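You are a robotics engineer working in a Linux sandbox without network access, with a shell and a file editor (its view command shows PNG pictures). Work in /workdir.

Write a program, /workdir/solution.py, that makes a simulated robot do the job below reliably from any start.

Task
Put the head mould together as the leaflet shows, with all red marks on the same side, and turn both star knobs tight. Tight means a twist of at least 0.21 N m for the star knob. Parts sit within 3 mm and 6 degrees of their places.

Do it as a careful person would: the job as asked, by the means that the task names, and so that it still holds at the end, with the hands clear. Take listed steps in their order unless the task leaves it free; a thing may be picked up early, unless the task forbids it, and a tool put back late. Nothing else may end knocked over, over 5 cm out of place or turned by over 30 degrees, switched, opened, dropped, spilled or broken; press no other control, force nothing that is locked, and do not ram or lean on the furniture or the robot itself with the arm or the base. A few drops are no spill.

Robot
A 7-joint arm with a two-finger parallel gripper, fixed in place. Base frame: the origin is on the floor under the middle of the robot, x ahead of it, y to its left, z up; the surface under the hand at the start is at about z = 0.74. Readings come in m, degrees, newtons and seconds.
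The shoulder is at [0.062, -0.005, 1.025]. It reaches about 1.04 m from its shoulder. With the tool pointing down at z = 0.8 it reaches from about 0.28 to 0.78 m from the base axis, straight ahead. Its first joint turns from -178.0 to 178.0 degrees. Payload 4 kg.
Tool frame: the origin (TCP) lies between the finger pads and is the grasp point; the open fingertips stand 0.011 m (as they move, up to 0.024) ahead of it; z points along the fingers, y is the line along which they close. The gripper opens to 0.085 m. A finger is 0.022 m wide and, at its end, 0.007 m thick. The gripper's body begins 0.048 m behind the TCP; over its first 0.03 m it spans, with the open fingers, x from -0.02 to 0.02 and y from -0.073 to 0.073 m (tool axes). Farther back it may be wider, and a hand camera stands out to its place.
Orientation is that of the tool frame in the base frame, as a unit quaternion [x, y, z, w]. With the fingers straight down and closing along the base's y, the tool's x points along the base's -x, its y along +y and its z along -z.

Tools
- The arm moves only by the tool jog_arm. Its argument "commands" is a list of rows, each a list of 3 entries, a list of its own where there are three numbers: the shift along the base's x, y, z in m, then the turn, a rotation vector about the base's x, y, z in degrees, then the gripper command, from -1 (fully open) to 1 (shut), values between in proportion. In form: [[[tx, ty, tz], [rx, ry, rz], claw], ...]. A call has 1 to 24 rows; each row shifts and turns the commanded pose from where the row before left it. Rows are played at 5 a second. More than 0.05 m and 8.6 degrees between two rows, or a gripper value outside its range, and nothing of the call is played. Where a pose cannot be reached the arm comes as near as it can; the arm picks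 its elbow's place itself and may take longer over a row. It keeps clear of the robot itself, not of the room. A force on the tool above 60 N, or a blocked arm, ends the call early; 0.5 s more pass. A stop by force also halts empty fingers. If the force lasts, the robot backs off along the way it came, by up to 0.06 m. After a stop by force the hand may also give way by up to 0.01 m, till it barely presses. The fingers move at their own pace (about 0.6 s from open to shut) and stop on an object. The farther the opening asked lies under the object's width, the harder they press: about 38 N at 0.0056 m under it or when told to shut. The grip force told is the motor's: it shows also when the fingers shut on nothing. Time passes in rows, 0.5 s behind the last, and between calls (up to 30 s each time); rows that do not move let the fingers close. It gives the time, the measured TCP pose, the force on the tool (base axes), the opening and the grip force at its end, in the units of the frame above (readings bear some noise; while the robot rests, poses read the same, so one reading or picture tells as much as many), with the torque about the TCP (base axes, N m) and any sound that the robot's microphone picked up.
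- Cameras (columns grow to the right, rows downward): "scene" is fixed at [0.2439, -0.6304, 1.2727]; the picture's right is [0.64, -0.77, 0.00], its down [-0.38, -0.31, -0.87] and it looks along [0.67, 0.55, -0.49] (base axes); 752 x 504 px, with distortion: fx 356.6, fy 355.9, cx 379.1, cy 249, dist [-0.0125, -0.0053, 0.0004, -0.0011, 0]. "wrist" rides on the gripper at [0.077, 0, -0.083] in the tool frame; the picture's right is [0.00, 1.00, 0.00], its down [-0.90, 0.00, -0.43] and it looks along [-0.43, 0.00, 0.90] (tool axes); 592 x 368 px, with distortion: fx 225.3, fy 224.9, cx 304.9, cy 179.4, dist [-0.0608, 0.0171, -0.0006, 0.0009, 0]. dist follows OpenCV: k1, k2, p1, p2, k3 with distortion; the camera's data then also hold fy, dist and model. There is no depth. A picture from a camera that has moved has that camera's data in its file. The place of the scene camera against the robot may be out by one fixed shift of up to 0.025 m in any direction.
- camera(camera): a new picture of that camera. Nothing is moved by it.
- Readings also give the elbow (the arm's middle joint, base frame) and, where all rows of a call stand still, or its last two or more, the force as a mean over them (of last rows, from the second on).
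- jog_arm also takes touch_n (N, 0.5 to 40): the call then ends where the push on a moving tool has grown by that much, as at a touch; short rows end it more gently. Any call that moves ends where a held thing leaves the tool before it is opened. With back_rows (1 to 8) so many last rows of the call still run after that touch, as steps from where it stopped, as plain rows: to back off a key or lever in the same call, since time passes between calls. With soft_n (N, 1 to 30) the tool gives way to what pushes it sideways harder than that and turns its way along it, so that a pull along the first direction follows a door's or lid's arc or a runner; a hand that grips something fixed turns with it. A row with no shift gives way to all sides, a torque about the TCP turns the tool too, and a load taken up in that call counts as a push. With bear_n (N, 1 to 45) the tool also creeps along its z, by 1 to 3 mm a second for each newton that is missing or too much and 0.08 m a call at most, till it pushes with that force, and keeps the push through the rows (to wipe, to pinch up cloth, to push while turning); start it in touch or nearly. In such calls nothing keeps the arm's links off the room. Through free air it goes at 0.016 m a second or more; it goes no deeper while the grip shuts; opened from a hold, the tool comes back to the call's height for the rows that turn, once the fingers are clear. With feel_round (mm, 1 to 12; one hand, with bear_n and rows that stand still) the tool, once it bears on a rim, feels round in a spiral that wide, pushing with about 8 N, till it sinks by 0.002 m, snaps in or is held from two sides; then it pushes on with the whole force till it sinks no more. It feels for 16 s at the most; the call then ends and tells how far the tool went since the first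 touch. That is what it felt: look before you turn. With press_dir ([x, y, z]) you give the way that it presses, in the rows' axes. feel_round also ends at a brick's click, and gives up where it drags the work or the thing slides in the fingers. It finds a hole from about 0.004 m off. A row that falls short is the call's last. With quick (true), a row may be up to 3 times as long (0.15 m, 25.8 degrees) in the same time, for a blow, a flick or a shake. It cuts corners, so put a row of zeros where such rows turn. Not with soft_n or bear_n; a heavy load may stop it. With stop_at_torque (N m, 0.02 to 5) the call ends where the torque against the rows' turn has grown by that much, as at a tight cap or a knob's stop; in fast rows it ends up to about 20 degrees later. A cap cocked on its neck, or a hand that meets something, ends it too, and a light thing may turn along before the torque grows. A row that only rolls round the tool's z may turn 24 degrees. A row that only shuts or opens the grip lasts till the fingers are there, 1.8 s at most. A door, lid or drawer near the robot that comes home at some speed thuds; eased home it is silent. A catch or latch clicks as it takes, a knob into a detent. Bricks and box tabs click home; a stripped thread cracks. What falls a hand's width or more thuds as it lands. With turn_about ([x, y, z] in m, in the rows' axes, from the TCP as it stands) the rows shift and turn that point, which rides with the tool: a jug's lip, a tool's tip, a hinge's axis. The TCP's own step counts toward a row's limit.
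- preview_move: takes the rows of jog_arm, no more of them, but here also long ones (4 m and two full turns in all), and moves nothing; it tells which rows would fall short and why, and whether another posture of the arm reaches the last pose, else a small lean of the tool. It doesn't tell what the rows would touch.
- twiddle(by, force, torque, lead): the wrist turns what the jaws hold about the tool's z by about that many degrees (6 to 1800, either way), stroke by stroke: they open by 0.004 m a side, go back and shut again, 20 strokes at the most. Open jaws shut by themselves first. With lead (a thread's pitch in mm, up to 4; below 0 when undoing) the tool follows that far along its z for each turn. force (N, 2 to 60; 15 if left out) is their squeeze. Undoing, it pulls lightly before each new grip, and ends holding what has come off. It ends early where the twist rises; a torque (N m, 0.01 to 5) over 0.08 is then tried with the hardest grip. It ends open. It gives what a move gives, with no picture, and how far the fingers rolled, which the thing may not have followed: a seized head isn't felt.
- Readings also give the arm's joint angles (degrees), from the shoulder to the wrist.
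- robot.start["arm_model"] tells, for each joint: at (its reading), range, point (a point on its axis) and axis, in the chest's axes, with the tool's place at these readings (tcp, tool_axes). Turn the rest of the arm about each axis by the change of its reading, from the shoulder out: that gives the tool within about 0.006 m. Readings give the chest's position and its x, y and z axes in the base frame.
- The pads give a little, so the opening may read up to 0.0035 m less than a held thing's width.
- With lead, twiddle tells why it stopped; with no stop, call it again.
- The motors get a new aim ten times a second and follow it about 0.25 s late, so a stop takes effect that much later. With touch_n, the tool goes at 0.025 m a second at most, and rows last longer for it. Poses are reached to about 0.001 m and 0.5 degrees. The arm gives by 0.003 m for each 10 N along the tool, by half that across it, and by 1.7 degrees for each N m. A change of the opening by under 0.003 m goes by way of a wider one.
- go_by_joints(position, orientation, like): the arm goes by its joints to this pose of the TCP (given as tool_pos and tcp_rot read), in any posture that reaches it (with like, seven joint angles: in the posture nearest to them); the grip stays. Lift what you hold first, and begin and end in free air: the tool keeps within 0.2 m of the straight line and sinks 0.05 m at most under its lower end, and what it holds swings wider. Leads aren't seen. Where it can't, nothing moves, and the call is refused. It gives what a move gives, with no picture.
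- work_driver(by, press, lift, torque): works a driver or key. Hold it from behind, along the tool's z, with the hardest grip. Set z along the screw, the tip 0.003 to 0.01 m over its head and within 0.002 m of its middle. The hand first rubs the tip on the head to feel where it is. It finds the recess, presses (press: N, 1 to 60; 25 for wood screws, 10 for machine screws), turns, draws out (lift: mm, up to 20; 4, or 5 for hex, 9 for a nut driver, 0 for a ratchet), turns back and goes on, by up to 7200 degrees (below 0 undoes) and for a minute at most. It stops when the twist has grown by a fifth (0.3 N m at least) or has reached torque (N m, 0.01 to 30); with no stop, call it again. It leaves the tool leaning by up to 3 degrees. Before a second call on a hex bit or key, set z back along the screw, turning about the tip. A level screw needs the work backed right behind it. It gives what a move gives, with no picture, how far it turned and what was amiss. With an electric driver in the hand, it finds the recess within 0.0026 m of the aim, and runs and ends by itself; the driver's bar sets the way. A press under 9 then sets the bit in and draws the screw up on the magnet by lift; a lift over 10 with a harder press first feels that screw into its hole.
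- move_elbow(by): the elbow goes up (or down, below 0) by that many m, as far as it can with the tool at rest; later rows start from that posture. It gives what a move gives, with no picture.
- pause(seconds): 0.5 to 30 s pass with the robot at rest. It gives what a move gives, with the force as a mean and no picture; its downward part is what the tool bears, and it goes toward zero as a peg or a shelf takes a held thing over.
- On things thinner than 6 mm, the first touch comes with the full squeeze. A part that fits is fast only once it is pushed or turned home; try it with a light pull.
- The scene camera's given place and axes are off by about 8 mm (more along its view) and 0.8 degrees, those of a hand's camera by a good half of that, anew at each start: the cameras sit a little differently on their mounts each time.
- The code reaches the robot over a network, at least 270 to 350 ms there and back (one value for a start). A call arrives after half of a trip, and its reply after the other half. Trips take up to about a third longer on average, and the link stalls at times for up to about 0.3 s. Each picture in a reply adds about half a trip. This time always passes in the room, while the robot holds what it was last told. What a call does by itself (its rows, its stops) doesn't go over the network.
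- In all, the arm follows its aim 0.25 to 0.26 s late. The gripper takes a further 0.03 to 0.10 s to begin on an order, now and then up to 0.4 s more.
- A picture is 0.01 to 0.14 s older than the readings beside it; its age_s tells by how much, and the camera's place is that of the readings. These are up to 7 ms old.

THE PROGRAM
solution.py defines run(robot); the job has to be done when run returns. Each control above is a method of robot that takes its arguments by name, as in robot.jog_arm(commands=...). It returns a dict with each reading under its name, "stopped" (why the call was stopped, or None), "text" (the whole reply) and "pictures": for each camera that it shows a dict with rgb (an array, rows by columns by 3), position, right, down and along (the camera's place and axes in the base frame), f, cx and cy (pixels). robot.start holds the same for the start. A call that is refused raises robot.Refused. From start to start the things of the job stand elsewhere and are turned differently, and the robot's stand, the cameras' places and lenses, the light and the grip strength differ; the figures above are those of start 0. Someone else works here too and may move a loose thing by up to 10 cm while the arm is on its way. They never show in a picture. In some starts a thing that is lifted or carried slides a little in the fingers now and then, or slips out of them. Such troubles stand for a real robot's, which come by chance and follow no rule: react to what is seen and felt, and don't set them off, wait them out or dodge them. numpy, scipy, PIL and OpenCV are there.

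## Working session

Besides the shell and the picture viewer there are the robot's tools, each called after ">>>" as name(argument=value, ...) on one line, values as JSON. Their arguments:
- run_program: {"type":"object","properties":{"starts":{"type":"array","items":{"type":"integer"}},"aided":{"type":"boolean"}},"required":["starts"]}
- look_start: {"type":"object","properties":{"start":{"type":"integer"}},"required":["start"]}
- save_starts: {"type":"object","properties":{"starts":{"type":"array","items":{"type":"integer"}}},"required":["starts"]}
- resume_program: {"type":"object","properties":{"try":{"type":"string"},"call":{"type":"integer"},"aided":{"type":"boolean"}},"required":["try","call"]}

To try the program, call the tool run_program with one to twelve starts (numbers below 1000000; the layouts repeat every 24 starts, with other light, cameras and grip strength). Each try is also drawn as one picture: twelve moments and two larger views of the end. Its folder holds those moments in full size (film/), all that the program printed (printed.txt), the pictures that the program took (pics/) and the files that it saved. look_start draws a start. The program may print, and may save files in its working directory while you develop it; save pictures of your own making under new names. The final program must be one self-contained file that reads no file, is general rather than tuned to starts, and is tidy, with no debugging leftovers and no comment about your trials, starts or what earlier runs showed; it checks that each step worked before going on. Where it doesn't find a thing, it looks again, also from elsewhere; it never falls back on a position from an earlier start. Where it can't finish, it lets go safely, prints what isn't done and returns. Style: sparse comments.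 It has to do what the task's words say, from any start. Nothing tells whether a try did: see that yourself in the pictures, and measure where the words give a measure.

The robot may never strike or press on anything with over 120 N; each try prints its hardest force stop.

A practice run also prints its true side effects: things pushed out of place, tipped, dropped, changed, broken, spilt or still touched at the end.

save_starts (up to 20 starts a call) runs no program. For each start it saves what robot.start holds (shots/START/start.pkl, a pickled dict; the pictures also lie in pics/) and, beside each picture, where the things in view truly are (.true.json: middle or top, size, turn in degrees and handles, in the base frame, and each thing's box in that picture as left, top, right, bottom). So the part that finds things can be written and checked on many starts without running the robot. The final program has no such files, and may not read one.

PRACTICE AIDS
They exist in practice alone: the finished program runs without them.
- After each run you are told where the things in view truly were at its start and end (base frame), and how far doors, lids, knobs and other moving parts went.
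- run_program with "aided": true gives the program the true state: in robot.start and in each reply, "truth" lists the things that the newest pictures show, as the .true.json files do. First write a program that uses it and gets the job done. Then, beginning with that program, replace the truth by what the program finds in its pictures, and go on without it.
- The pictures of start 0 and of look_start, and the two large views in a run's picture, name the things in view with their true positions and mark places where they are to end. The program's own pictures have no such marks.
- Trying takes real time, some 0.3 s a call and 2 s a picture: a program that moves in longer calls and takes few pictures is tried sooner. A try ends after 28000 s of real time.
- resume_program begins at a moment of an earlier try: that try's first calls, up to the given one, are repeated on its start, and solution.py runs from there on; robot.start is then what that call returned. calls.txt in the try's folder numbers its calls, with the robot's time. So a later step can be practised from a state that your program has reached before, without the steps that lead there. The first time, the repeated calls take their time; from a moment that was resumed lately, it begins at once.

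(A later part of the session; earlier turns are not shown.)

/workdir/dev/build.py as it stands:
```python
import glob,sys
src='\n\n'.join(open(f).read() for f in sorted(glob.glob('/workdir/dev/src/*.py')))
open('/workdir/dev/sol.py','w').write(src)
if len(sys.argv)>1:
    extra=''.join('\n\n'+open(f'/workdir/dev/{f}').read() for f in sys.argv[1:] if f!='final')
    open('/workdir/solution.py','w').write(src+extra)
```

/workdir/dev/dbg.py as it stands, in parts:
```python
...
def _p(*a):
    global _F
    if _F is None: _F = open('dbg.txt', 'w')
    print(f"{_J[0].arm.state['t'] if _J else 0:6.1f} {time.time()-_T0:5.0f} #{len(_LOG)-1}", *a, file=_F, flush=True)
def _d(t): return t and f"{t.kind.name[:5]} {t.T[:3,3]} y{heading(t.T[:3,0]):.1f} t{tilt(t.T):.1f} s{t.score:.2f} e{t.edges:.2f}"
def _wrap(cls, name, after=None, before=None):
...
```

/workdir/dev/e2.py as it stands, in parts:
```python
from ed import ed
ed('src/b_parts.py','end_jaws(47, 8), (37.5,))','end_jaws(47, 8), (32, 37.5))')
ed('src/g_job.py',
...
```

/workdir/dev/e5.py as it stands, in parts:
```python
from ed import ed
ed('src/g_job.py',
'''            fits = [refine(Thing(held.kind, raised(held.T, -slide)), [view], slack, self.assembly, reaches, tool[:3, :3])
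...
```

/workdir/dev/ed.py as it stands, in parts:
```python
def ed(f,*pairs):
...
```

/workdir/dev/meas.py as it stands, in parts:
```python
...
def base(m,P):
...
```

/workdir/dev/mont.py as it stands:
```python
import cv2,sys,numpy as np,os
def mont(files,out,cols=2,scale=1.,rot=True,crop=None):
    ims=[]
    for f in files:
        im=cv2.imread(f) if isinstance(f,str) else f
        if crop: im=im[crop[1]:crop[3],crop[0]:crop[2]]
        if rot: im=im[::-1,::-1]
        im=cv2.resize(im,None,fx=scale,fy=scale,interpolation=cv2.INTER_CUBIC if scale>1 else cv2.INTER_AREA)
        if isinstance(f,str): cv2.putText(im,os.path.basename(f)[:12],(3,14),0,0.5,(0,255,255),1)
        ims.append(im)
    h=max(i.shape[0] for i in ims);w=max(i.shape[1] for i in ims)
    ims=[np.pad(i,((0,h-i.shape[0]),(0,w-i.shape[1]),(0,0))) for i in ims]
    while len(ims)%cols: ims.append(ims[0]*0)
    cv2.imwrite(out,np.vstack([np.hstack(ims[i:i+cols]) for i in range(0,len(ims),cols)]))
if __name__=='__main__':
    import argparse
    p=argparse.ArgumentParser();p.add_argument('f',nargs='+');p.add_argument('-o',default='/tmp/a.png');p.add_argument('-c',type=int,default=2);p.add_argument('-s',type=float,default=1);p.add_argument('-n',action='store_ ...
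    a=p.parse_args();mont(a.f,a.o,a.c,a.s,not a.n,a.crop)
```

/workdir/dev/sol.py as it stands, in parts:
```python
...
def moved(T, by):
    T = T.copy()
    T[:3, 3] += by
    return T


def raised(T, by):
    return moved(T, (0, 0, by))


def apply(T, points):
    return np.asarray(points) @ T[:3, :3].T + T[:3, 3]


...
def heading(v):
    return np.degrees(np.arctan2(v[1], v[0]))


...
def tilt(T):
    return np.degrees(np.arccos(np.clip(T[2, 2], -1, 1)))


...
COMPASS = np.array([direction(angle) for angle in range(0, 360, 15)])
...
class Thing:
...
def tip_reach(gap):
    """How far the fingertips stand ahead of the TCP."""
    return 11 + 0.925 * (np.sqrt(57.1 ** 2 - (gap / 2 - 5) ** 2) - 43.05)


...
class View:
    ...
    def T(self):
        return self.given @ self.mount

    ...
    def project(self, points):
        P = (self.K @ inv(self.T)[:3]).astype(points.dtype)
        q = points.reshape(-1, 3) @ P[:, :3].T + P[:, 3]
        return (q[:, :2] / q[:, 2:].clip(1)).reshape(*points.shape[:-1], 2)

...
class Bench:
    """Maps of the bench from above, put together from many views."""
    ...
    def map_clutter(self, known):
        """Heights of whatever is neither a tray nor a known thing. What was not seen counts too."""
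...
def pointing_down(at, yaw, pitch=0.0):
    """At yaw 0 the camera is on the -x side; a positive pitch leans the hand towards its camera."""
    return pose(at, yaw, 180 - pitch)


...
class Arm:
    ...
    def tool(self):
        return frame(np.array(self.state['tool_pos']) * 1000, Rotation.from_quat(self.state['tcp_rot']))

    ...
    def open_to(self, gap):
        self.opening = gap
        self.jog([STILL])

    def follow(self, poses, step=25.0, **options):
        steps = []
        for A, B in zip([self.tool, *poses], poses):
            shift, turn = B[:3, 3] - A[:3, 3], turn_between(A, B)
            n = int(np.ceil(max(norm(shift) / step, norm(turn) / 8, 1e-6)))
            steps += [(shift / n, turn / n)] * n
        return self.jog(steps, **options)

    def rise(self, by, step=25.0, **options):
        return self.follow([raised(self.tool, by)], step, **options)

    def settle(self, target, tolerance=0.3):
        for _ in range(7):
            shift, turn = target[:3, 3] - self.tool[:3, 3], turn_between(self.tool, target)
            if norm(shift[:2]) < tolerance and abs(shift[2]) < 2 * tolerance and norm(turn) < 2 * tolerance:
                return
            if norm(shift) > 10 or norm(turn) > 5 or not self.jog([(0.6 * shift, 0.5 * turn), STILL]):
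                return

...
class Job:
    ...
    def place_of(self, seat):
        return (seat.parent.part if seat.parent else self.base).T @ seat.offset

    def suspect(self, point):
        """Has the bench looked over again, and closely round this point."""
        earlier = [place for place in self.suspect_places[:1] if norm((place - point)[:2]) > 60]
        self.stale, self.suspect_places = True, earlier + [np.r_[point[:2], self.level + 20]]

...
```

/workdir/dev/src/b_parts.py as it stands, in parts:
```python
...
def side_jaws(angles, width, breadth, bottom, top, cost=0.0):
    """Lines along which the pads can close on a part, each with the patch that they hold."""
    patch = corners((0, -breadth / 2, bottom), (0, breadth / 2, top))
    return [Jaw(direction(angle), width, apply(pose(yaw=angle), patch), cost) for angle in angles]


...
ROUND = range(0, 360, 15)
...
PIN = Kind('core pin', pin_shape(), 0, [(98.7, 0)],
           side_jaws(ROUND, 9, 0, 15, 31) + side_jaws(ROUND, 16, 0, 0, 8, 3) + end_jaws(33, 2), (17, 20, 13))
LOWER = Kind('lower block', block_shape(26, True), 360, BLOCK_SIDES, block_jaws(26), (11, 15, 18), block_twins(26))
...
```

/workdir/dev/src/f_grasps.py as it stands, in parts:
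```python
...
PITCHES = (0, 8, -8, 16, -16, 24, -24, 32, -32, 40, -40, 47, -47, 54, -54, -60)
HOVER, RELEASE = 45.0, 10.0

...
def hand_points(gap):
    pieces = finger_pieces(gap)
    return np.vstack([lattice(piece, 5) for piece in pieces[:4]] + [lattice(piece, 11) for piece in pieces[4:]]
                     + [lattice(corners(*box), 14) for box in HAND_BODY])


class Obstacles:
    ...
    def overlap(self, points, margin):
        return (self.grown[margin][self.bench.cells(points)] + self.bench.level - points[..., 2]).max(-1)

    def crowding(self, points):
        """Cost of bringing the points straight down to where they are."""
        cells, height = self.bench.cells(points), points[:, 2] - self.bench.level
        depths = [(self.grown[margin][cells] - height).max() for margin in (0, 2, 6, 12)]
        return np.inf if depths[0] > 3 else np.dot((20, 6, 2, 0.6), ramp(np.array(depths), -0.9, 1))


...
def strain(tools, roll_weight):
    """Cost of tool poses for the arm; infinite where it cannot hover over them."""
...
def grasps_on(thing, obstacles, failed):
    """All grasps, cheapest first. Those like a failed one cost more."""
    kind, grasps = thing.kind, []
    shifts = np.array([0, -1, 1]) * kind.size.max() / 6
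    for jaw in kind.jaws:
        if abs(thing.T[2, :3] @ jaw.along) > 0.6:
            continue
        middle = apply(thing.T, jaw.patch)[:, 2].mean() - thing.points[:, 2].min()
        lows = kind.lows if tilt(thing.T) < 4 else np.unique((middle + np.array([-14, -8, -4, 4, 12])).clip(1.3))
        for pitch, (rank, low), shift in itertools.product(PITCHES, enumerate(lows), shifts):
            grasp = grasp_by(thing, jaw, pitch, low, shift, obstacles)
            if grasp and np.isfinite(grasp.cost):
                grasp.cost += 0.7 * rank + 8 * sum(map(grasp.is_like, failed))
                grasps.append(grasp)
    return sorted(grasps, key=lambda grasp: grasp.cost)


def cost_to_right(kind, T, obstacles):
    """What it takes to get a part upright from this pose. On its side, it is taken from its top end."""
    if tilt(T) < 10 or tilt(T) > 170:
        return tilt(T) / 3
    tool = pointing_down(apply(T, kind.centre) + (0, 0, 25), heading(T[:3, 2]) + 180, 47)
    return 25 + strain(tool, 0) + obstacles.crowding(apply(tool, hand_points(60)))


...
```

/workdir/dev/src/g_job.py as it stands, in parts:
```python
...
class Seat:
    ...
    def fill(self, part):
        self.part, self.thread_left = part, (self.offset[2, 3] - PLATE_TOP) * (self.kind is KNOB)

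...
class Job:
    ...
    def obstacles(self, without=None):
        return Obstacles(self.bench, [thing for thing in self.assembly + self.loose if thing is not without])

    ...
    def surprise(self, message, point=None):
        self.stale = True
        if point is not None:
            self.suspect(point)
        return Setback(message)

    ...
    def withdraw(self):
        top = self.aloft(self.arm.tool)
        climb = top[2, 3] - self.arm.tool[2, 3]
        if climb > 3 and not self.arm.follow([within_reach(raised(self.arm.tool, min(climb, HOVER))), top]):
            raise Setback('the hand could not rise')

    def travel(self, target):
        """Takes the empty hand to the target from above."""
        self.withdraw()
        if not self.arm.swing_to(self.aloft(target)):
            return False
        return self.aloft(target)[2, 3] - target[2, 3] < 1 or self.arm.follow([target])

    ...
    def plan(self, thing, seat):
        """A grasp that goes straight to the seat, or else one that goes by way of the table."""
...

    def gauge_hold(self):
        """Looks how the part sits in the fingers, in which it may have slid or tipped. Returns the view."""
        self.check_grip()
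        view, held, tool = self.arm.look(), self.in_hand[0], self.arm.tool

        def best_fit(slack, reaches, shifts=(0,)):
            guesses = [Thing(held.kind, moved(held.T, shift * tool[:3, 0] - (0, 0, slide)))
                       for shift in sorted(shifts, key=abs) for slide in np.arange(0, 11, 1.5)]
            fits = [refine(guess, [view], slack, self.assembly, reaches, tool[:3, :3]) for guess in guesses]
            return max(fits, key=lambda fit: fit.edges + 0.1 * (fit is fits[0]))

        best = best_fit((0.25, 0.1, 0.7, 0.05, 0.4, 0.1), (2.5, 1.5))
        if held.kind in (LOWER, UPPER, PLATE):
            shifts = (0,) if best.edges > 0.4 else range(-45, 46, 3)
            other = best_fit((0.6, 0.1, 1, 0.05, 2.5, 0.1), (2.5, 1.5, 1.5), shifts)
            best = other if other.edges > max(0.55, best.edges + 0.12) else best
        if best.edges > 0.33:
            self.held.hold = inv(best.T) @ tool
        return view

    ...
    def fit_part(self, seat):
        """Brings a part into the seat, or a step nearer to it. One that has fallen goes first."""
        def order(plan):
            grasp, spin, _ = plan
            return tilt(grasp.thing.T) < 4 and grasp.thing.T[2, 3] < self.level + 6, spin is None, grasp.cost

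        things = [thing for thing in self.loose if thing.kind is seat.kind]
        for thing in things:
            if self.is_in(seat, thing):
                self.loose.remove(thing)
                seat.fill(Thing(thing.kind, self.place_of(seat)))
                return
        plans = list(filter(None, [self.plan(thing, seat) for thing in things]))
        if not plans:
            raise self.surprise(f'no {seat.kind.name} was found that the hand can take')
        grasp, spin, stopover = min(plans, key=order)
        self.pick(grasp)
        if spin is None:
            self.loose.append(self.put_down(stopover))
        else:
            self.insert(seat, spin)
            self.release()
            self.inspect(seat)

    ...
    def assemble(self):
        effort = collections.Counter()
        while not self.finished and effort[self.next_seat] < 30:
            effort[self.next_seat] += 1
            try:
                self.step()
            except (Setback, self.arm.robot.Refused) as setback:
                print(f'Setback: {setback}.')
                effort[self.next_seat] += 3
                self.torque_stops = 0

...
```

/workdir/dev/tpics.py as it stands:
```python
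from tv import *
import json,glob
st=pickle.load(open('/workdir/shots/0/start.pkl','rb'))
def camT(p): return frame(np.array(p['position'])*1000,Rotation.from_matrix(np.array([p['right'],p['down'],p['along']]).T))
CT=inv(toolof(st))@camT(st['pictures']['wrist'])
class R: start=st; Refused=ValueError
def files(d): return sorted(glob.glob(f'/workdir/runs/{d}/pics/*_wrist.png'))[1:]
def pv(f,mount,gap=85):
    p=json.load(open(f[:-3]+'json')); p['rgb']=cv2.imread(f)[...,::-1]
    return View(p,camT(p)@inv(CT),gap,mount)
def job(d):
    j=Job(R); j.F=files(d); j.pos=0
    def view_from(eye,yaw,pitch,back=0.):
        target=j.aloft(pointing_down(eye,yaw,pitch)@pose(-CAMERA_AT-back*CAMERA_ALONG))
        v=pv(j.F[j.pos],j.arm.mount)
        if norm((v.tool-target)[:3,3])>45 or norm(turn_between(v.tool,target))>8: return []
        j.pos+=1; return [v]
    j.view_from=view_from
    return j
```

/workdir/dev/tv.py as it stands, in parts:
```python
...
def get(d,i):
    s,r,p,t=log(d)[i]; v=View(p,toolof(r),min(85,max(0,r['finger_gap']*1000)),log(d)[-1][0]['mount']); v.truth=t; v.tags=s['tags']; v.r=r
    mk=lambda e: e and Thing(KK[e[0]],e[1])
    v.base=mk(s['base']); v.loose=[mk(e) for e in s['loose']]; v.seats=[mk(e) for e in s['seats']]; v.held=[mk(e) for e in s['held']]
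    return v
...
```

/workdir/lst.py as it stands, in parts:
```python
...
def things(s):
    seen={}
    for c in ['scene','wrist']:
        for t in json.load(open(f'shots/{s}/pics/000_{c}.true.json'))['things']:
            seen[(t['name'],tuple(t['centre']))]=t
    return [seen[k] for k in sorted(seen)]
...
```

```bash
cd /workdir/runs; for d in 029_start300 029_start303; do echo == $d; grep -v "^        [lucs][opltp][wpa r][ermu]\|  hold\|settle\|  base\|stop \['swing" $d/dbg.txt | grep -v "^        sprue\|^        star\|^        clamp" | awk '/choose/{n=0} /^            /{n++; if(n>2) next} {print}' | cut -c1-150 | sed 's/  */ /g; s/mount.*//' | grep -v "survey\|choose"; done
```

```text
== 029_start300
 81.5 130 #13 PICK core [ 537.6 -295.6 740.3] y-0.2 t0.0 s0.55 e0.61 w9 lean 0 roll -103 open 18 cost 0.0
 133.1 156 #15 picked gap 8.8 hold [ 0.3 0.2 41.3] moved [-0.4 -0. -0. ] [-31.6, 50.1, 0.5, 80.3, -0.4, 49.7, -103.0]
 141.1 163 #15 DROP 29 31 core [423.9 26.3 849.7] y-170.7 t0.4 s1.00 e1.00 in base [-52.1 -16.3 109.5]
 145.1 166 #15 SETBACK the core pin slipped out of the fingers
 core [318.8 39.9 748.4] y-161.4 t98.6 s0.27 e0.32 ev13 
 core [318.7 39.8 748. ] y-163.8 t98.5 s0.27 e0.32 ev11 
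 215.0 352 #27 PICK core [318.8 39.9 748.4] y-161.4 t98.6 s0.27 e0.32 w16 lean 0 roll 10 open 18 cost 3.0
 263.1 371 #29 picked gap 16.1 hold [-16.7 -0.1 1.7] moved [-0.2 -0.4 -0. ] [7.8, 31.2, -0.6, 140.0, 0.9, 8.8, 8.5]
 273.3 378 #30 stop ['jog'] stopped in row 8: the force on the tool changed by as much a [518.5 27.8 764.7] [0.6, -0.9, 0.9] gap 16.1 
 274.5 379 #30 put down core [516.4 31.6 749.3] y120.0 t98.7 s1.00 e1.00
 274.5 394 #30 PICK core [516.4 31.6 749.3] y120.0 t98.7 s1.00 e1.00 w9 lean 40 roll -43 open 18 cost 8.5
 302.1 408 #32 picked gap 8.7 hold [-23.1 -0.1 32.7] moved [-1.8 -1.7 -0.1] [-16.1, 62.6, 0.1, 70.2, -25.3, 80.3, -29.1]
 312.6 417 #33 stop ['jog'] stopped in row 9: the force on the tool changed by as much a [513.7 -3.6 772.6] [0.0, -0.4, 0.2] gap 8.7 
 313.8 418 #33 put down core [525.3 16.8 740.2] y60.0 t0.0 s1.00 e1.00
 313.8 431 #33 PICK core [525.3 16.8 740.2] y60.0 t0.0 s1.00 e1.00 w9 lean 0 roll -107 open 18 cost 0.0
 352.9 454 #35 picked gap 8.9 hold [ 0.1 0.1 40.5] moved [ 0.7 0.5 -0. ] [2.5, 41.1, 1.1, 102.1, -1.6, 36.7, -105.2]
 359.8 458 #35 DROP 25 26 core [421.1 47.9 801. ] y-134.2 t0.1 s1.00 e1.00 in base [-33.1 -5.7 60.9]
 363.8 460 #35 SETBACK the core pin slipped out of the fingers
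 core [390.5 48.5 773.4] y-179.9 t113.6 s0.26 e0.29 ev7 
 core [419.4 50. 756.7] y-148.2 t64.5 s0.30 e0.36 ev7 
 439.1 648 #48 PICK core [390.5 48.5 773.4] y-179.9 t113.6 s0.26 e0.29 w9 lean 16 roll -6 open 11 cost 7.6
 490.5 684 #50 SETBACK the fingers did not close on the core pin
 core [419.7 50.2 756.1] y164.4 t65.8 s0.34 e0.41 ev9 
 core [419.7 49.9 755.8] y-176.9 t65.3 s0.33 e0.40 ev8 
 561.2 814 #62 PICK core [419.7 50.2 756.1] y164.4 t65.8 s0.34 e0.41 w9 lean 40 roll -8 open 11 cost 12.9
 614.6 844 #64 picked gap 8.8 hold [-24.8 -1.9 19.4] moved [-1.9 0.3 0. ] [3.3, 55.7, -0.8, 83.9, -4.2, 80.4, -5.3]
 625.4 855 #65 stop ['jog'] stopped in row 9: the force on the tool changed by as much a [522.3 9.2 769. ] [-0.3, 0.3, 1.2] gap 8.8 
 626.6 857 #65 put down core [520.1 32.1 749.3] y100.0 t98.7 s1.00 e1.00
 626.6 869 #65 PICK core [520.1 32.1 749.3] y100.0 t98.7 s1.00 e1.00 w9 lean 40 roll -58 open 18 cost 8.5
 659.2 887 #67 picked gap 8.7 hold [-23.3 0.1 32.4] moved [ 0.9 1.3 -0. ] [-21.7, 56.5, -0.3, 86.7, -36.5, 65.4, -34.6]
 670.2 898 #68 stop ['jog'] stopped in row 9: the force on the tool changed by as much a [512.4 -3.8 772.1] [-0.1, 0.6, 0.0] gap 8.7 
 671.4 899 #68 put down core [524.5 16.8 740.2] y60.0 t0.0 s1.00 e1.00
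 671.4 920 #68 PICK core [524.5 16.8 740.2] y60.0 t0.0 s1.00 e1.00 w9 lean 0 roll -107 open 18 cost 0.0
 710.4 942 #70 picked gap 8.9 hold [-0.1 0. 41.6] moved [ 0. 0.5 -0. ] [3.0, 40.9, 1.5, 102.2, -1.5, 36.9, -105.6]
 728.5 959 #72 stop ['jog'] stopped in row 6: the force on the tool changed by as much a [414.8 49.4 791.6] [0.4, -0.7, -0.7] gap 8.9 
 728.5 959 #72 in [-1. 0.6 -0.6] [-20.8, 39.1, -40.7, 121.3, 45.0, 35.8, 16.3]
 732.3 962 #73 SEATED core [415.7 49.8 750.2] y68.0 t0.0 s0.60 e0.66 [-0.3 0.1 0. ]
 732.3 974 #73 PICK core [ 896. -245.1 740.7] y-0.0 t0.0 s0.46 e0.54 w9 lean 32 roll 20 open 6 cost 7.9
 761.3 991 #75 picked gap 8.9 hold [-7. -0.1 42.8] moved [-0.4 -0.4 0. ] [-21.5, 75.2, -4.3, 31.1, -10.5, 44.2, 27.4]
 773.7 1001 #76 stop ['jog'] stopped in row 7: the force on the tool changed by as much a [533.9 17.6 783.5] [0.2, 0.6, 0.2] gap 8.9 
 775.0 1002 #76 put down core [540.9 17.7 740.2] y0.0 t0.0 s1.00 e1.00
 775.0 1008 #76 PICK core [540.9 17.7 740.2] y0.0 t0.0 s1.00 e1.00 w9 lean 0 roll 88 open 18 cost 0.0
 812.7 1030 #78 picked gap 8.9 hold [ 0.1 -0.3 40.6] moved [ 0.5 -0.2 -0. ] [2.0, 42.7, 0.2, 98.2, -0.2, 39.4, 88.5]
 815.5 1033 #78 DROP 13 8 core [439.7 111.5 800.6] y-22.2 t0.3 s1.00 e1.00 in base [32.9 0.9 60.5]
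 819.5 1035 #78 SETBACK the core pin slipped out of the fingers
 core [444.2 116. 758.5] y-107.4 t80.1 s0.30 e0.41 ev7 
 core [444.3 116. 758.4] y-151.3 t80.0 s0.28 e0.40 ev6 
 890.8 1188 #90 PICK core [444.2 116. 758.5] y-107.4 t80.1 s0.30 e0.41 w16 lean 8 roll 31 open 6 cost 34.4
 933.0 1208 #92 stop ['jog'] stopped in row 8: the force on the tool changed by as much a [443.3 114.1 784.8] [-0.8, -0.6, 0.1] gap 22.7 
 933.0 1208 #92 SETBACK the fingers touched something beside the core pin
 core [444. 115.2 757. ] y-160.5 t74.9 s0.25 e0.40 ev3 
 core [444. 115.1 756.6] y-164.3 t73.9 s0.25 e0.39 ev3 
1007.7 1332 #105 SETBACK no core pin was found that the hand can take
1106.2 1400 #117 SETBACK no core pin was found that the hand can take
1182.1 1458 #129 SETBACK no core pin was found that the hand can take
1262.0 1521 #142 SETBACK no core pin was found that the hand can take
1339.9 1581 #154 SETBACK no core pin was found that the hand can take
1414.3 1650 #166 SETBACK no core pin was found that the hand can take
1414.3 1650 #166 END
== 029_start303
 82.9 132 #13 PICK core [ 705.9 -128.5 740.3] y-0.1 t0.0 s0.53 e0.59 w9 lean 0 roll 101 open 18 cost 0.2
 135.9 159 #15 picked gap 8.5 hold [ 0. 0.2 41.6] moved [-0. -0.1 -0. ] [-12.2, 62.4, -2.1, 51.9, 2.0, 65.8, 100.2]
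 139.2 162 #15 DROP 9 11 core [582.7 -37.8 849.9] y10.1 t0.3 s1.00 e1.00 in base [-60.5 -25.9 109.7]
 143.4 164 #15 SETBACK the core pin slipped out of the fingers
 core [583.2 -38.2 765.7] y122.1 t1.1 s0.50 e0.55 ev21 
 core [583.2 -38.2 765.7] y121.2 t1.1 s0.50 e0.55 ev20 
 216.2 386 #27 PICK core [583.2 -38.2 765.7] y122.1 t1.1 s0.50 e0.55 w9 lean 0 roll 36 open 18 cost 0.6
 264.2 406 #29 picked gap 8.7 hold [-0.1 -0.5 40.5] moved [-0.3 0. -0. ] [-4.8, 44.0, -0.7, 88.3, 0.7, 47.7, 33.8]
 269.3 410 #29 DROP 18 17 core [549.6 -16.9 801.1] y12.3 t0.7 s1.00 e1.00 in base [-32.6 1.8 61. ]
 273.5 412 #29 SETBACK the core pin slipped out of the fingers
 core [546.3 -13.7 760.1] y-67.0 t82.2 s0.44 e0.49 ev25 
 core [546.4 -13.7 760.1] y-67.6 t82.1 s0.44 e0.49 ev25 
 344.4 581 #42 PICK core [546.3 -13.7 760.1] y-67.0 t82.2 s0.44 e0.49 w16 lean 16 roll -37 open 11 cost 34.1
 394.8 610 #44 picked gap 15.1 hold [-23.5 -2.1 4.6] moved [-0.4 0.1 0. ] [8.3, 38.2, 6.2, 112.3, 18.0, 17.3, -51.7]
 403.7 621 #45 stop ['jog'] stopped in row 8: the force on the tool changed by as much a [429.2 6.6 772.8] [0.7, -0.9, 0.4] gap 14.5 
 404.9 622 #45 put down core [430.1 14.9 749.3] y100.0 t98.7 s1.00 e1.00
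 404.9 638 #45 PICK core [430.1 14.9 749.3] y100.0 t98.7 s1.00 e1.00 w9 lean 54 roll 132 open 18 cost 10.2
 440.4 666 #47 picked gap 8.9 hold [-20.8 -0. 31.3] moved [ 0.6 -2.3 -0. ] [-33.9, 60.3, -1.7, 95.2, -37.8, 71.1, 160.2]
 450.0 677 #48 stop ['jog'] stopped in row 7: the force on the tool changed by as much a [428. 20.3 771.3] [0.7, 0.2, 0.4] gap 8.9 
 451.3 678 #48 put down core [431.8 -0.3 740.1] y-80.0 t0.0 s1.00 e1.00
 451.3 692 #48 PICK core [431.8 -0.3 740.1] y-80.0 t0.0 s1.00 e1.00 w9 lean 0 roll 10 open 18 cost 0.0
 483.4 714 #50 picked gap 9.0 hold [-0. 0.1 41.1] moved [-0.3 0.5 -0. ] [0.2, 34.0, 0.3, 120.1, 0.0, 26.1, 9.9]
 508.1 741 #52 stop ['jog'] stopped in row 7: the force on the tool changed by as much a [551.1 -16.5 791.3] [0.4, 0.0, 1.1] gap 9.0 
 508.1 741 #52 in [-0.2 -0.1 0.1] [-16.4, 44.9, -23.3, 95.9, 24.3, 44.1, 84.2]
 511.9 746 #53 SEATED core [551.1 -16.8 750.1] y102.7 t0.0 s0.61 e0.68 [-0. -0. -0.]
 511.9 756 #53 PICK core [ 831.4 -215.7 740.1] y0.0 t0.0 s0.52 e0.59 w9 lean 16 roll 1 open 18 cost 3.3
 543.1 775 #55 picked gap 9.0 hold [-3.8 1. 43. ] moved [-0.4 -0. -0. ] [-16.1, 73.7, -1.7, 27.8, 1.6, 62.6, 0.3]
 548.4 780 #55 DROP 29 21 core [536.2 47.3 799.9] y117.6 t0.5 s1.00 e1.00 in base [32.8 0.4 59.7]
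 552.6 784 #55 SETBACK the core pin slipped out of the fingers
 core [537.1 49.8 760. ] y172.5 t84.0 s0.36 e0.41 ev13 
 core [537.2 49.7 760. ] y-90.4 t84.0 s0.36 e0.40 ev12 
 630.9 933 #68 PICK core [537.1 49.8 760. ] y172.5 t84.0 s0.36 e0.41 w16 lean 16 roll 65 open 6 cost 35.2
 686.7 966 #70 picked gap 16.3 hold [-22.7 -6. 8.6] moved [-0.1 -0.1 0. ] [-7.3, 39.8, -4.7, 108.6, -25.6, 27.3, 87.6]
 695.0 976 #71 stop ['jog'] stopped in row 8: the force on the tool changed by as much a [433.4 3.8 771.1] [-0.1, -0.1, -0.1] gap 15.9 
 696.5 977 #71 put down core [435.5 15.6 749.3] y140.6 t98.7 s1.00 e1.00
 696.5 982 #71 PICK core [435.5 15.6 749.3] y140.6 t98.7 s1.00 e1.00 w9 lean 54 roll 119 open 18 cost 10.0
 708.5 992 #73 SETBACK the core pin is not where it was
 core [427.1 13.6 748.9] y89.5 t98.4 s0.36 e0.42 ev31 
 core [427. 13.5 748.8] y145.9 t97.6 s0.37 e0.42 ev26 
 825.5 1212 #89 PICK core [427.1 13.6 748.9] y89.5 t98.4 s0.36 e0.42 w9 lean 54 roll 127 open 18 cost 12.6
 878.5 1237 #91 picked gap 8.7 hold [-21.3 -0. 37. ] moved [-0. -0.3 0. ] [-38.9, 58.5, -1.8, 103.8, -44.6, 64.7, 163.4]
 888.3 1245 #92 stop ['jog'] stopped in row 7: the force on the tool changed by as much a [428.5 19.3 776.7] [0.2, -0.7, -0.3] gap 8.7 
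 889.5 1246 #92 put down core [432.1 -1.6 740.1] y-80.0 t0.0 s1.00 e1.00
 889.5 1251 #92 PICK core [432.1 -1.6 740.1] y-80.0 t0.0 s1.00 e1.00 w9 lean 0 roll 10 open 18 cost 0.0
 914.8 1267 #94 picked gap 9.0 hold [ 0.1 -0. 41.2] moved [-0.4 0.5 -0. ] [-0.8, 34.0, -0.2, 120.0, -0.3, 26.2, 11.1]
 918.8 1271 #94 DROP 25 14 core [537.3 48.3 798.7] y-167.2 t0.2 s1.00 e1.00 in base [33.6 -0.7 58.6]
 923.0 1273 #94 SETBACK the core pin slipped out of the fingers
 core [558. 33.5 765.7] y11.6 t97.7 s0.23 e0.30 ev5 
 core [ 880.4 -162.5 749.3] y-96.1 t97.5 s0.20 e0.27 ev1 
 992.3 1395 #107 SETBACK no core pin was found that the hand can take
1092.9 1464 #120 SETBACK no core pin was found that the hand can take
1166.3 1524 #132 SETBACK no core pin was found that the hand can take
1243.8 1586 #145 SETBACK no core pin was found that the hand can take
1243.8 1586 #145 END
```

```bash
cd /workdir/dev; cat > /tmp/a.py <<'E'
from tv import *
def crop(v,c,n=70,sc=4): return cv2.resize((255*(cv2.getRectSubPix(v.image[...,::-1].copy(),(n,n),tuple(v.project(np.array(c,float)))).clip(0,255)/255)**.75).astype(np.uint8),None,fx=sc,fy=sc,interpolation=cv2.INTER_CUBIC)
ims=[crop(get('029_start303',i),(542,30,765)) for i in (95,96,97,98,108,109,110,111)]+[crop(get('029_start300',i),(433,103,763)) for i in (93,94,95,96)]
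mont(ims,'/tmp/a.png',4)
E
./py /tmp/a.py; grep -A4 "choose" ../runs/029_start303/dbg.txt | tail -22 | cut -c1-110;  tail -12 ../runs/029_start303/dbg.txt | grep core
```

```text
            core  [546.3 -13.7 760.1] y-67.0 t82.2 s0.44 e0.49 ev25 
            core  [546.4 -13.7 760.1] y-67.6 t82.1 s0.44 e0.49 ev25 
            core  [546.4 -13.7 760.2] y-39.6 t82.1 s0.44 e0.49 ev24 
            core  [ 881.6 -162.8  749.9] y-93.3 t97.6 s0.18 e0.25 ev0
--
 630.9   928 #68   choose 
            core  [537.1  49.8 760. ] y172.5 t84.0 s0.36 e0.41 ev13 
            core  [537.2  49.7 760. ] y-90.4 t84.0 s0.36 e0.40 ev12 
            core  [537.2  49.7 759.8] y-102.4 t84.0 s0.35 e0.40 ev12 
            core  [ 879.5 -157.8  740.3] y-0.0 t0.0 s0.13 e0.22 ev-1
--
 825.5  1209 #89   choose 
            core  [427.1  13.6 748.9] y89.5 t98.4 s0.36 e0.42 ev31 
            core  [427.   13.5 748.8] y145.9 t97.6 s0.37 e0.42 ev26 
            core  [427.4  13.5 748.4] y46.3 t98.1 s0.36 e0.41 ev25 
            core  [ 877.3 -156.7  740.1] y0.0 t0.0 s0.16 e0.23 ev-0
--
 992.3  1391 #107   choose 
            core  [558.   33.5 765.7] y11.6 t97.7 s0.23 e0.30 ev5 
            core  [ 880.4 -162.5  749.3] y-96.1 t97.5 s0.20 e0.27 ev1 
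            core  [573.7  -5.7 773.9] y176.9 t58.6 s0.17 e0.21 ev-0 
            core  [575.7  -7.3 777. ] y169.2 t64.5 s0.16 e0.23 ev-1
        core  [558.5  33.9 766.3] y22.4 t97.7 s0.17 e0.33
1243.8  1586 #145 SETBACK no core pin was found that the hand can take
```

View /tmp/a.png

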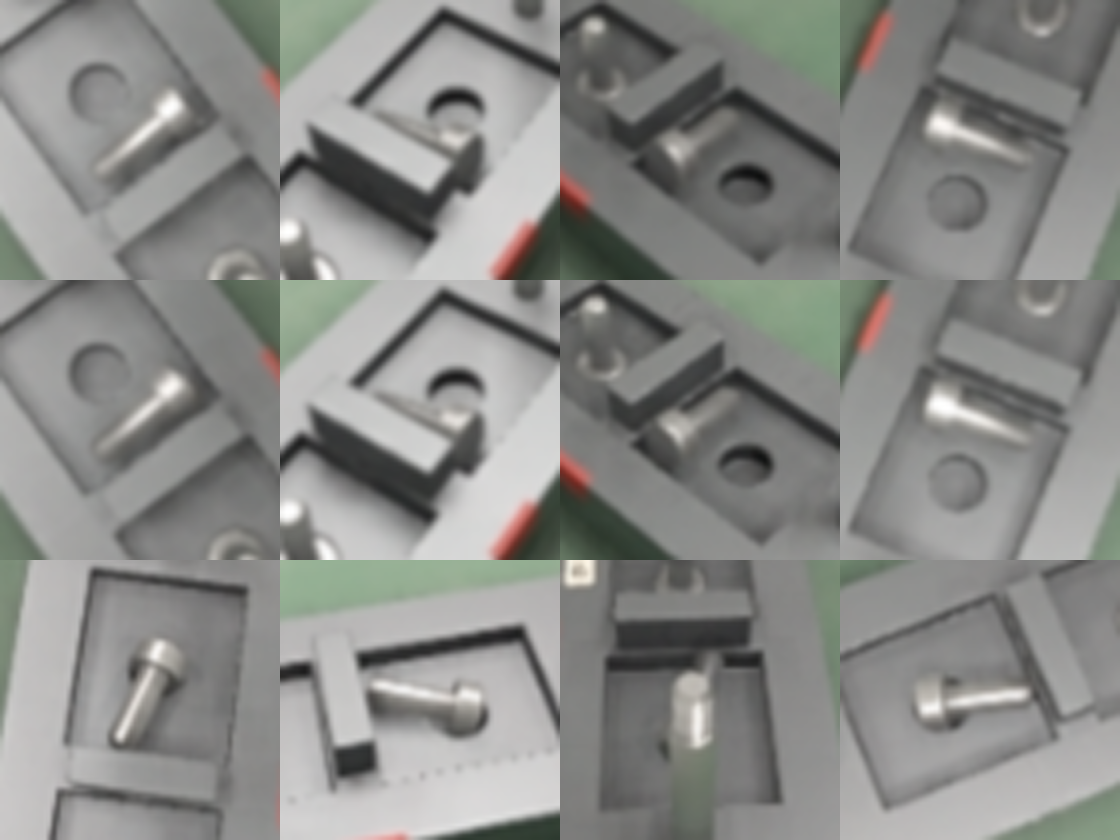

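```bash
cd /workdir/dev; cat > /tmp/e.py <<'E'
from ed import ed
ed('src/b_parts.py',"side_jaws(ROUND, 16, 0, 0, 8, 3)","side_jaws(ROUND, 16, 12, 0, 8, 3)")
ed('src/f_grasps.py',"np.array([-14, -8, -4, 4, 12])).clip(1.3))","LOWS_ROUND_MIDDLE).clip(1.3))",
"HOVER, RELEASE","LOWS_ROUND_MIDDLE = np.array([-14, -8, -4, -1.5, 1, 4, 12])\nHOVER, RELEASE",
"def cost_to_right(",'''def stroke_on(thing, obstacles):
    """First and last pose of the shut hand, with its tip on the thing, to roll or slide it into the open."""
    points, options = thing.points, []
    top = points[points[:, 2].argmax()] + (0, 0, tip_reach(0))
    for way, lead, turn in itertools.product(COMPASS, (-6, -3, 0, 3, 5), (0, 180)):
        first = pointing_down(top + lead * way, heading(way) + turn)
        last = moved(first, min(24, 20 - 2 * lead) * way)
        hemmed_in = sum(obstacles.overlap(points[:, None] + 10 * way, margin).clip(0).mean() for margin in (0, 6, 12))
        effort = sum(obstacles.crowding(apply(T, hand_points(0))) + strain(T, 2) for T in (first, last))
        options.append((4 * hemmed_in + effort + lead, first, last))
    cost, *stroke = min(options, key=lambda option: option[0])
    return stroke if np.isfinite(cost) else None


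def cost_to_right(''')
ed('src/g_job.py',
"""        plans = list(filter(None, [self.plan(thing, seat) for thing in things]))
        if not plans:
            raise self.surprise(f'no {seat.kind.name} was found that the hand can take')
""","""        if not things:
            raise self.surprise(f'no {seat.kind.name} was found')
        plans = list(filter(None, [self.plan(thing, seat) for thing in things]))
        if not plans:
            self.draw_out(things[0])
            raise self.surprise(f'the fingers had no room round the {seat.kind.name}', things[0].centre)
""",
"    def gauge_hold(self):",'''    def draw_out(self, thing):
        """Strokes a hemmed-in part into the open, once it has been seen from close by."""
        self.loose.remove(thing)
        arm, stroke = self.arm, stroke_on(thing, self.obstacles())
        if stroke and any(norm((place - thing.centre)[:2]) < 70 for place in self.suspect_places):
            first, last = stroke
            self.withdraw()
            arm.open_to(0)
            if self.travel(raised(first, 15)):
                arm.settle(raised(first, 15), 0.5)
                if not arm.rise(-19, 1, touch_n=2) and arm.tool[2, 3] < first[2, 3] + 2.5:
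                    arm.follow([moved(arm.tool, (last - first)[:3, 3])], 1.5, touch_n=10)
                arm.rise(6, 1)

    def gauge_hold(self):''',
"effort[self.next_seat] < 30","effort[self.next_seat] < 40")
E
./py /tmp/e.py; python3 build.py; cat > /tmp/a.py <<'E'
from tpics import *
for d,a,b in (('029_start303',95,108),('029_start300',93,106),('029_start300',79,91),('029_start303',30,43),('029_start303',56,69)):
    V=[get(d,i) for i in range(a,b)]; v=get(d,b)
    j=Job(R); j.base=v.base; j.level=v.base.T[2,3]; j.loose=v.loose
    for s,p in zip(j.seats,v.seats): s.fill(p)
    j.bench=Bench(V,j.base); j.bench.map_clutter(j.assembly+j.loose)
    t=min([t for t in j.loose if t.kind is PIN],key=lambda t:norm(t.centre-j.base.centre)); B=inv(j.base.T)
    print(d,a,'foot',apply(B,t.T[:3,3]),'tip',apply(B@t.T,(0,0,33)))
    t0=time.time(); p=j.plan(t,j.next_seat); print('  plan',p and (apply(B@p[0].tool,(0,0,tip_reach(p[0].width))),round(180-tilt(p[0].tool)),p[0].width,p[0].opening,round(p[0].cost,1)),time.time()-t0)
    s=stroke_on(t,j.obstacles(t)); print('  stroke',s and [apply(B@T,(0,0,tip_reach(0))) for T in s])
E
./py /tmp/a.py
```

```text
029_start303 95 foot [ 14.44 -17.44  25.6 ] tip [12.89 15.23 21.22]
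  plan None 3.2154386043548584
  stroke [array([ 19.46, -16.17,  33.53]), array([ 29.45, -15.77,  33.53])]
029_start300 93 foot [37.92 -1.59 16.78] tip [ 7.69  8.45 25.4 ]
  plan (array([32.78,  0.07, 20.36]), 8, 16, 22, np.float64(12.4)) 4.591617107391357
  stroke None
029_start300 79 foot [38.6  -1.55 18.31] tip [ 7.63  8.31 24.  ]
  plan (array([33.32,  0.11, 21.53]), 8, 16, 22, np.float64(9.8)) 5.230158567428589
  stroke None
029_start303 30 foot [-28.95   4.27  20.02] tip [-51.86 -19.06  24.47]
  plan (array([-36.41,  -3.21,  26.03]), 24, 16, 22, np.float64(12.1)) 4.114618301391602
  stroke [array([-31.6 ,   3.98,  29.02]), array([-26.95,  12.84,  29.02])]
029_start303 56 foot [35.05 -0.72 19.9 ] tip [10.53 21.1  23.38]
  plan (array([33.05,  1.06, 20.35]), 8, 16, 22, np.float64(15.1)) 2.889779567718506
  stroke [array([24.49,  6.02, 28.65]), array([47.9 ,  0.74, 28.64])]
```

```bash
cd /workdir/dev; sed -i 's/min(24, 20 - 2 \* lead) \* way/20 * way/' src/f_grasps.py; cat > res.py <<'E'
_survey = Job.survey
def _survey2(s):
    first = s.bench is None
    _survey(s)
    if first:
        s.seats[0].fill(Thing(PIN, s.place_of(s.seats[0]))); s.loose = [t for t in s.loose if t.kind is not PIN]
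        s.suspect(s.place_of(s.seats[1])[:3, 3]); s.first_views = []; s.look_wider = False; _survey(s)
Job.survey = _survey2
Job.finished = property(lambda s: all(x.done for x in s.seats[:2]))
E
cat >> dbg.py <<'E'
_wrap(Job, 'draw_out', None, lambda s, t: _p('DRAW', _d(t)))
E
python3 build.py dbg.py res.py; tail -3 ../runs/029_start303/calls.txt ../runs/029_start300/calls.txt 2>/dev/null || (tail -n3 ../runs/029_start303/calls.txt; tail -n3 ../runs/029_start300/calls.txt); grep -m1 " 99[23].* s" ../runs/029_start303/calls.txt;  grep -m1 " 93[4-9].* s" ../runs/029_start300/calls.txt; grep -m1 " 92[4-9].* s" ../runs/029_start303/calls.txt
```

```text
545 1242.7 s go_by_joints
546 1243.8 s jog_arm
547 1244.2 s camera
620 1413.3 s go_by_joints
621 1414.3 s jog_arm
622 1414.7 s camera
432 992.3 s jog_arm
400 935.1 s jog_arm
394 924.5 s jog_arm
```

>>> resume_program(try="029_start303", call=394, aided=true)

```text
start 303: the program ran to its end; ended at 1615 s after 297 calls; force stops 0; side effects: none; picture: runs/030_start303/film.png
truly, at the start (base frame, m): mould base middle [0.544, 0.015, 0.785], turned 103.0 degrees; core pin middle [0.706, -0.129, 0.756], turned 28.0 degrees; lower mould block middle [0.655, 0.358, 0.76], turned -82.0 degrees; upper mould block middle [0.503, 0.161, 0.752], turned 19.0 degrees; core pin middle [0.831, -0.216, 0.756], turned 34.0 degrees; lower mould block middle [0.679, 0.278, 0.76], turned -66.0 degrees; upper mould block middle [0.59, 0.255, 0.752], turned -154.0 degrees; clamp plate middle [0.681, 0.019, 0.745], turned -74.0 degrees; sprue bush middle [0.702, -0.186, 0.763], turned 70.0 degrees; star knob middle [0.788, 0.11, 0.75], turned -160.0 degrees; star knob middle [0.523, -0.199, 0.754], turned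 58.0 degrees; pin tray middle [0.559, -0.242, 0.748], turned -77.0 degrees
truly, at the end (base frame, m): mould base middle [0.544, 0.015, 0.785], turned 103.0 degrees; core pin middle [0.551, -0.017, 0.766], turned -14.0 degrees; lower mould block middle [0.655, 0.358, 0.76], turned -82.0 degrees; upper mould block middle [0.503, 0.161, 0.752], turned 19.0 degrees; core pin middle [0.537, 0.047, 0.766], turned 34.0 degrees; lower mould block middle [0.679, 0.278, 0.76], turned -66.0 degrees; upper mould block middle [0.59, 0.255, 0.752], turned -154.0 degrees; clamp plate middle [0.681, 0.019, 0.745], turned -74.0 degrees; star knob middle [0.788, 0.11, 0.75], turned -160.0 degrees; star knob middle [0.523, -0.199, 0.754], turned 58.0 degrees; pin tray middle [0.559, -0.242, 0.748], turned -77.0 degrees; drilled block middle [0.8, -0.11, 0.75], turned -90.0 degrees; block tray middle [0.705, 0.329, 0.748], turned -74.0 degrees; leaflet middle [0.959, 0.05, 0.873], turned -88.0 degrees
Setback: the fingers had no room round the core pin.
Setback: the fingers had no room round the core pin.
Setback: no core pin was found.
The mould is together and tight.
```

>>> resume_program(try="029_start300", call=400, aided=true)

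```text
start 300: the program ran to its end; ended at 3905 s after 1754 calls; force stops 0; side effects: none; picture: runs/031_start300/film.png
truly, at the start (base frame, m): mould base middle [0.428, 0.08, 0.785], turned 68.0 degrees; core pin middle [0.895, -0.246, 0.756], turned -135.0 degrees; lower mould block middle [0.63, 0.297, 0.76], turned -98.0 degrees; upper mould block middle [0.791, 0.053, 0.752], turned 124.0 degrees; core pin middle [0.537, -0.296, 0.756], turned 138.0 degrees; lower mould block middle [0.63, 0.213, 0.76], turned -82.0 degrees; upper mould block middle [0.489, 0.235, 0.752], turned 27.0 degrees; clamp plate middle [0.656, -0.012, 0.745], turned -92.0 degrees; sprue bush middle [0.5, -0.196, 0.763], turned 5.0 degrees; star knob middle [0.557, -0.067, 0.75], turned -163.0 degrees; star knob middle [0.769, -0.299, 0.75], turned 64.0 degrees; pin tray middle [0.66, -0.25, 0.748], turned -90.0 degrees
truly, at the end (base frame, m): mould base middle [0.428, 0.08, 0.785], turned 68.0 degrees; core pin middle [0.44, 0.1, 0.763], turned 163.0 degrees; lower mould block middle [0.63, 0.297, 0.76], turned -98.0 degrees; upper mould block middle [0.791, 0.053, 0.752], turned 124.0 degrees; core pin middle [0.54, 0.049, 0.756], turned 128.0 degrees; lower mould block middle [0.63, 0.213, 0.76], turned -82.0 degrees; upper mould block middle [0.489, 0.235, 0.752], turned 27.0 degrees; clamp plate middle [0.656, -0.012, 0.745], turned -92.0 degrees; sprue bush middle [0.5, -0.196, 0.763], turned 5.0 degrees; star knob middle [0.557, -0.067, 0.75], turned -163.0 degrees; star knob middle [0.769, -0.299, 0.75], turned 64.0 degrees; block tray middle [0.67, 0.255, 0.748], turned -90.0 degrees; pin tray middle [0.66, -0.25, 0.748], turned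 -90.0 degrees; drilled block middle [0.8, -0.16, 0.75], turned -90.0 degrees; leaflet middle [0.969, 0.0, 0.873], turned -90.0 degrees
Setback: no core pin was found.
Setback: the fingers did not close on the core pin.
Setback: the fingers did not close on the core pin.
Setback: the core pin would not go in.
Setback: the core pin would not go in.
Setback: the core pin would not go in.
Setback: the core pin would not go in.
Setback: the core pin would not go in.
Setback: the core pin would not go in.
Setback: the core pin would not go in.
Setback: the core pin would not go in.
Not done: 1 x core pin not fitted, 2 x lower block not fitted, 2 x upper block not fitted, 1 x clamp plate not fitted, 1 x sprue bush not fitted, 2 x star knob not fitted, star knobs not tight.
```

>>> resume_program(try="028_start1010", call=88, aided=true)

```text
start 1010: the program ran to its end; ended at 656 s after 202 calls; force stops 0; side effects: none; picture: runs/032_start1010/film.png
truly, at the start (base frame, m): mould base middle [0.533, 0.031, 0.785], turned -180.0 degrees; core pin middle [0.617, -0.06, 0.756], turned -49.0 degrees; lower mould block middle [0.58, 0.247, 0.76], turned -98.0 degrees; upper mould block middle [0.384, 0.122, 0.752], turned 94.0 degrees; core pin middle [0.43, -0.231, 0.756], turned -15.0 degrees; lower mould block middle [0.58, 0.163, 0.76], turned -82.0 degrees; upper mould block middle [0.771, 0.173, 0.752], turned -172.0 degrees; clamp plate middle [0.692, -0.042, 0.745], turned -87.0 degrees; sprue bush middle [0.723, -0.316, 0.763], turned -43.0 degrees; star knob middle [0.771, 0.094, 0.75], turned -77.0 degrees; star knob middle [0.457, -0.069, 0.75], turned 63.0 degrees; pin tray middle [0.525, -0.229, 0.748], turned -94.0 degrees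; drilled block middle [0.75, -0.21, 0.75], turned -90.0 degrees
truly, at the end (base frame, m): mould base middle [0.533, 0.031, 0.785], turned -180.0 degrees; core pin middle [0.566, 0.031, 0.766], turned -139.0 degrees; lower mould block middle [0.58, 0.247, 0.76], turned -98.0 degrees; upper mould block middle [0.384, 0.122, 0.752], turned 94.0 degrees; core pin middle [0.501, 0.031, 0.766], turned -63.0 degrees; lower mould block middle [0.58, 0.163, 0.76], turned -82.0 degrees; upper mould block middle [0.771, 0.173, 0.752], turned -172.0 degrees; clamp plate middle [0.692, -0.042, 0.745], turned -87.0 degrees; sprue bush middle [0.723, -0.316, 0.763], turned -43.0 degrees; star knob middle [0.771, 0.094, 0.75], turned -77.0 degrees; star knob middle [0.457, -0.069, 0.75], turned 63.0 degrees; block tray middle [0.62, 0.205, 0.748], turned -90.0 degrees; pin tray middle [0.526, -0.229, 0.748], turned -94.0 degrees; leaflet middle [0.919, -0.05, 0.873], turned -90.0 degrees
Setback: no core pin was found.
The mould is together and tight.
```

```bash
cd /workdir/dev; cat > brief.sh <<'E'
#!/bin/bash
# usage: brief.sh run_dir
grep -v "^        [a-z]\|  hold\|settle\|  base\|stop \['swing" /workdir/runs/$1/dbg.txt | awk '/choose/{n=0} /^            /{n++; if(n>2) next} {print}' | sed 's/stop \[.*row/row/; s/: the force.* \[\( *[0-9][0-9][0-9]\.\)/ touch [\1/; s/\[[^]]*,[^]]*,[^]]*,[^]]*\]//; s/s1.00 e1.00//' | sed 's/  */ /g; s/mount.*//; s/^ *[0-9.]* [0-9]* #/#/' | cut -c1-130 | grep -v "survey\|choose"
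E
chmod +x brief.sh; ./brief.sh 030_start303 | head -22; echo; ./brief.sh 031_start300 | head -22;  echo; ./brief.sh 032_start1010 | head -10
```

```text
 core [ 878.2 -157.8 740. ] y-0.0 t0.0 s0.12 e0.21 ev-7 
 core [601.7 351. 740.1] y-0.0 t0.0 s0.07 e0.21 ev-9 
 core [527.2 22. 764.1] y21.6 t79.1 s0.23 e0.35 ev5 
 core [558.4 33.3 766.2] y70.4 t96.5 s0.22 e0.37 ev4 
#25 DRAW core [527.2 22. 764.1] y21.6 t79.1 s0.23 e0.35
#25 row 17 touch [554.7 38. 798.4] [-0.3, 0.8, 0.5] gap 0.0 
#25 SETBACK the fingers had no room round the core pin
 core [528.2 24.5 760.2] y49.5 t71.1 s0.25 e0.35 ev8 
 core [526.1 33. 765.9] y-35.5 t97.2 s0.22 e0.29 ev5 
#38 DRAW core [528.2 24.5 760.2] y49.5 t71.1 s0.25 e0.35
#38 row 18 touch [552.8 39.2 797.6] [-0.7, -0.3, 0.2] gap 0.2 
#38 SETBACK the fingers had no room round the core pin
 core [549.8 42.7 763.6] y158.5 t83.5 s0.20 e0.26 ev3 
 core [549.7 41.9 761.6] y87.6 t95.1 s0.21 e0.30 ev3 
#51 SETBACK no core pin was found
 core [552.7 41.7 766.3] y24.1 t98.0 s0.30 e0.28 ev13 
 core [516.5 70.9 762.7] y-24.8 t86.5 s0.26 e0.26 ev8 
#65 PICK core [552.7 41.7 766.3] y24.1 t98.0 s0.30 e0.28 w9 lean 21 roll -5 open 6 cost 34.8
#67 picked gap 8.3 hold [-22.8 -6.3 25.8] moved [-1.3 3.2 -0. ] 
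#68 row 9 touch [426.1 10.6 768.7] [0.5, 0.6, 0.1] gap 7.9 
#68 put down core [440.8 -15.4 749.2] y0.6 t98.7 
#68 PICK core [440.8 -15.4 749.2] y0.6 t98.7 w9 lean 54 roll -104 open 18 cost 10.0

 core [ 880.8 -211.4 748.9] y-106.1 t98.6 s0.27 e0.35 ev16 
 core [ 881.9 -204.8 739.8] y-0.0 t0.0 s0.16 e0.24 ev-2 
 core [425.2 109.3 764.1] y-50.1 t92.8 s0.19 e0.28 ev2 
 core [442.7 45. 793.8] y13.4 t163.5 s0.18 e0.25 ev1 
#25 SETBACK no core pin was found
 core [444.3 116.4 759.1] y-173.9 t81.5 s0.39 e0.41 ev13 
 core [444. 115.9 758.6] y-113.9 t77.7 s0.39 e0.40 ev11 
#40 PICK core [444.3 116.4 759.1] y-173.9 t81.5 s0.39 e0.41 w16 lean 8 roll 31 open 6 cost 9.8
#42 SETBACK the fingers did not close on the core pin
 core [442.9 114. 755.7] y-144.0 t64.9 s0.28 e0.35 ev7 
 core [442.9 113.6 755.4] y-112.9 t63.9 s0.28 e0.34 ev7 
#54 PICK core [442.9 114. 755.7] y-144.0 t64.9 s0.28 e0.35 w9 lean 20 roll -151 open 6 cost 15.3
#56 row 1: the held thing left the tool; the commande [427.8 107.1 791.5] [0.3, -0.1, 0.6] gap 0.1 
#56 SETBACK the fingers did not close on the core pin
 core [415.2 50.8 759.2] y-14.3 t3.7 s0.25 e0.31 ev4 
 core [447.8 116.5 763. ] y158.3 t90.1 s0.21 e0.36 ev2 
#68 PICK core [415.2 50.8 759.2] y-14.3 t3.7 s0.25 e0.31 w9 lean 8 roll 61 open 18 cost 1.2
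#70 picked gap 8.7 hold [ 0.3 1.2 42.6] moved [ 0.4 -0.2 -0. ] 
#71 row 3 touch [441.2 112.9 821.1] [-0.8, 0.3, 1.0] gap 8.7 
#72 row 3 touch [440.5 111.9 820.9] [-0.5, -0.5, 1.0] gap 8.7 
#73 row 3 touch [441. 110.8 820.9] [-0.7, 0.0, 2.2] gap 8.7 
#74 row 3 touch [440.9 112. 820.8] [0.1, -1.1, 0.4] gap 8.7 

 core [643.4 104.6 747.2] y-174.8 t97.5 s0.04 e0.23 ev-11 
 core [713.8 242.7 749.8] y-85.4 t98.0 s0.07 e0.27 ev-11 
 core [524.7 701.5 739.8] y0.0 t0.0 s0.05 e0.20 ev-1 
 core [567.5 141.5 769.1] y-0.0 t1.6 s0.13 e0.19 ev-2 
#26 SETBACK no core pin was found
 core [495.3 11. 770.4] y-77.2 t123.8 s0.29 e0.31 ev8 
 core [495.4 10.9 770.2] y-82.1 t123.7 s0.28 e0.31 ev8 
#41 PICK core [495.3 11. 770.4] y-77.2 t123.8 s0.29 e0.31 w16 lean 24 roll 93 open 11 cost 10.7
#43 picked gap 15.6 hold [-16.9 -4.4 -14. ] moved [-0.3 0.2 -0. ] 
#44 row 9 touch [400.8 196.4 766.9] [-0.3, -0.8, 0.7] gap 15.6 
```

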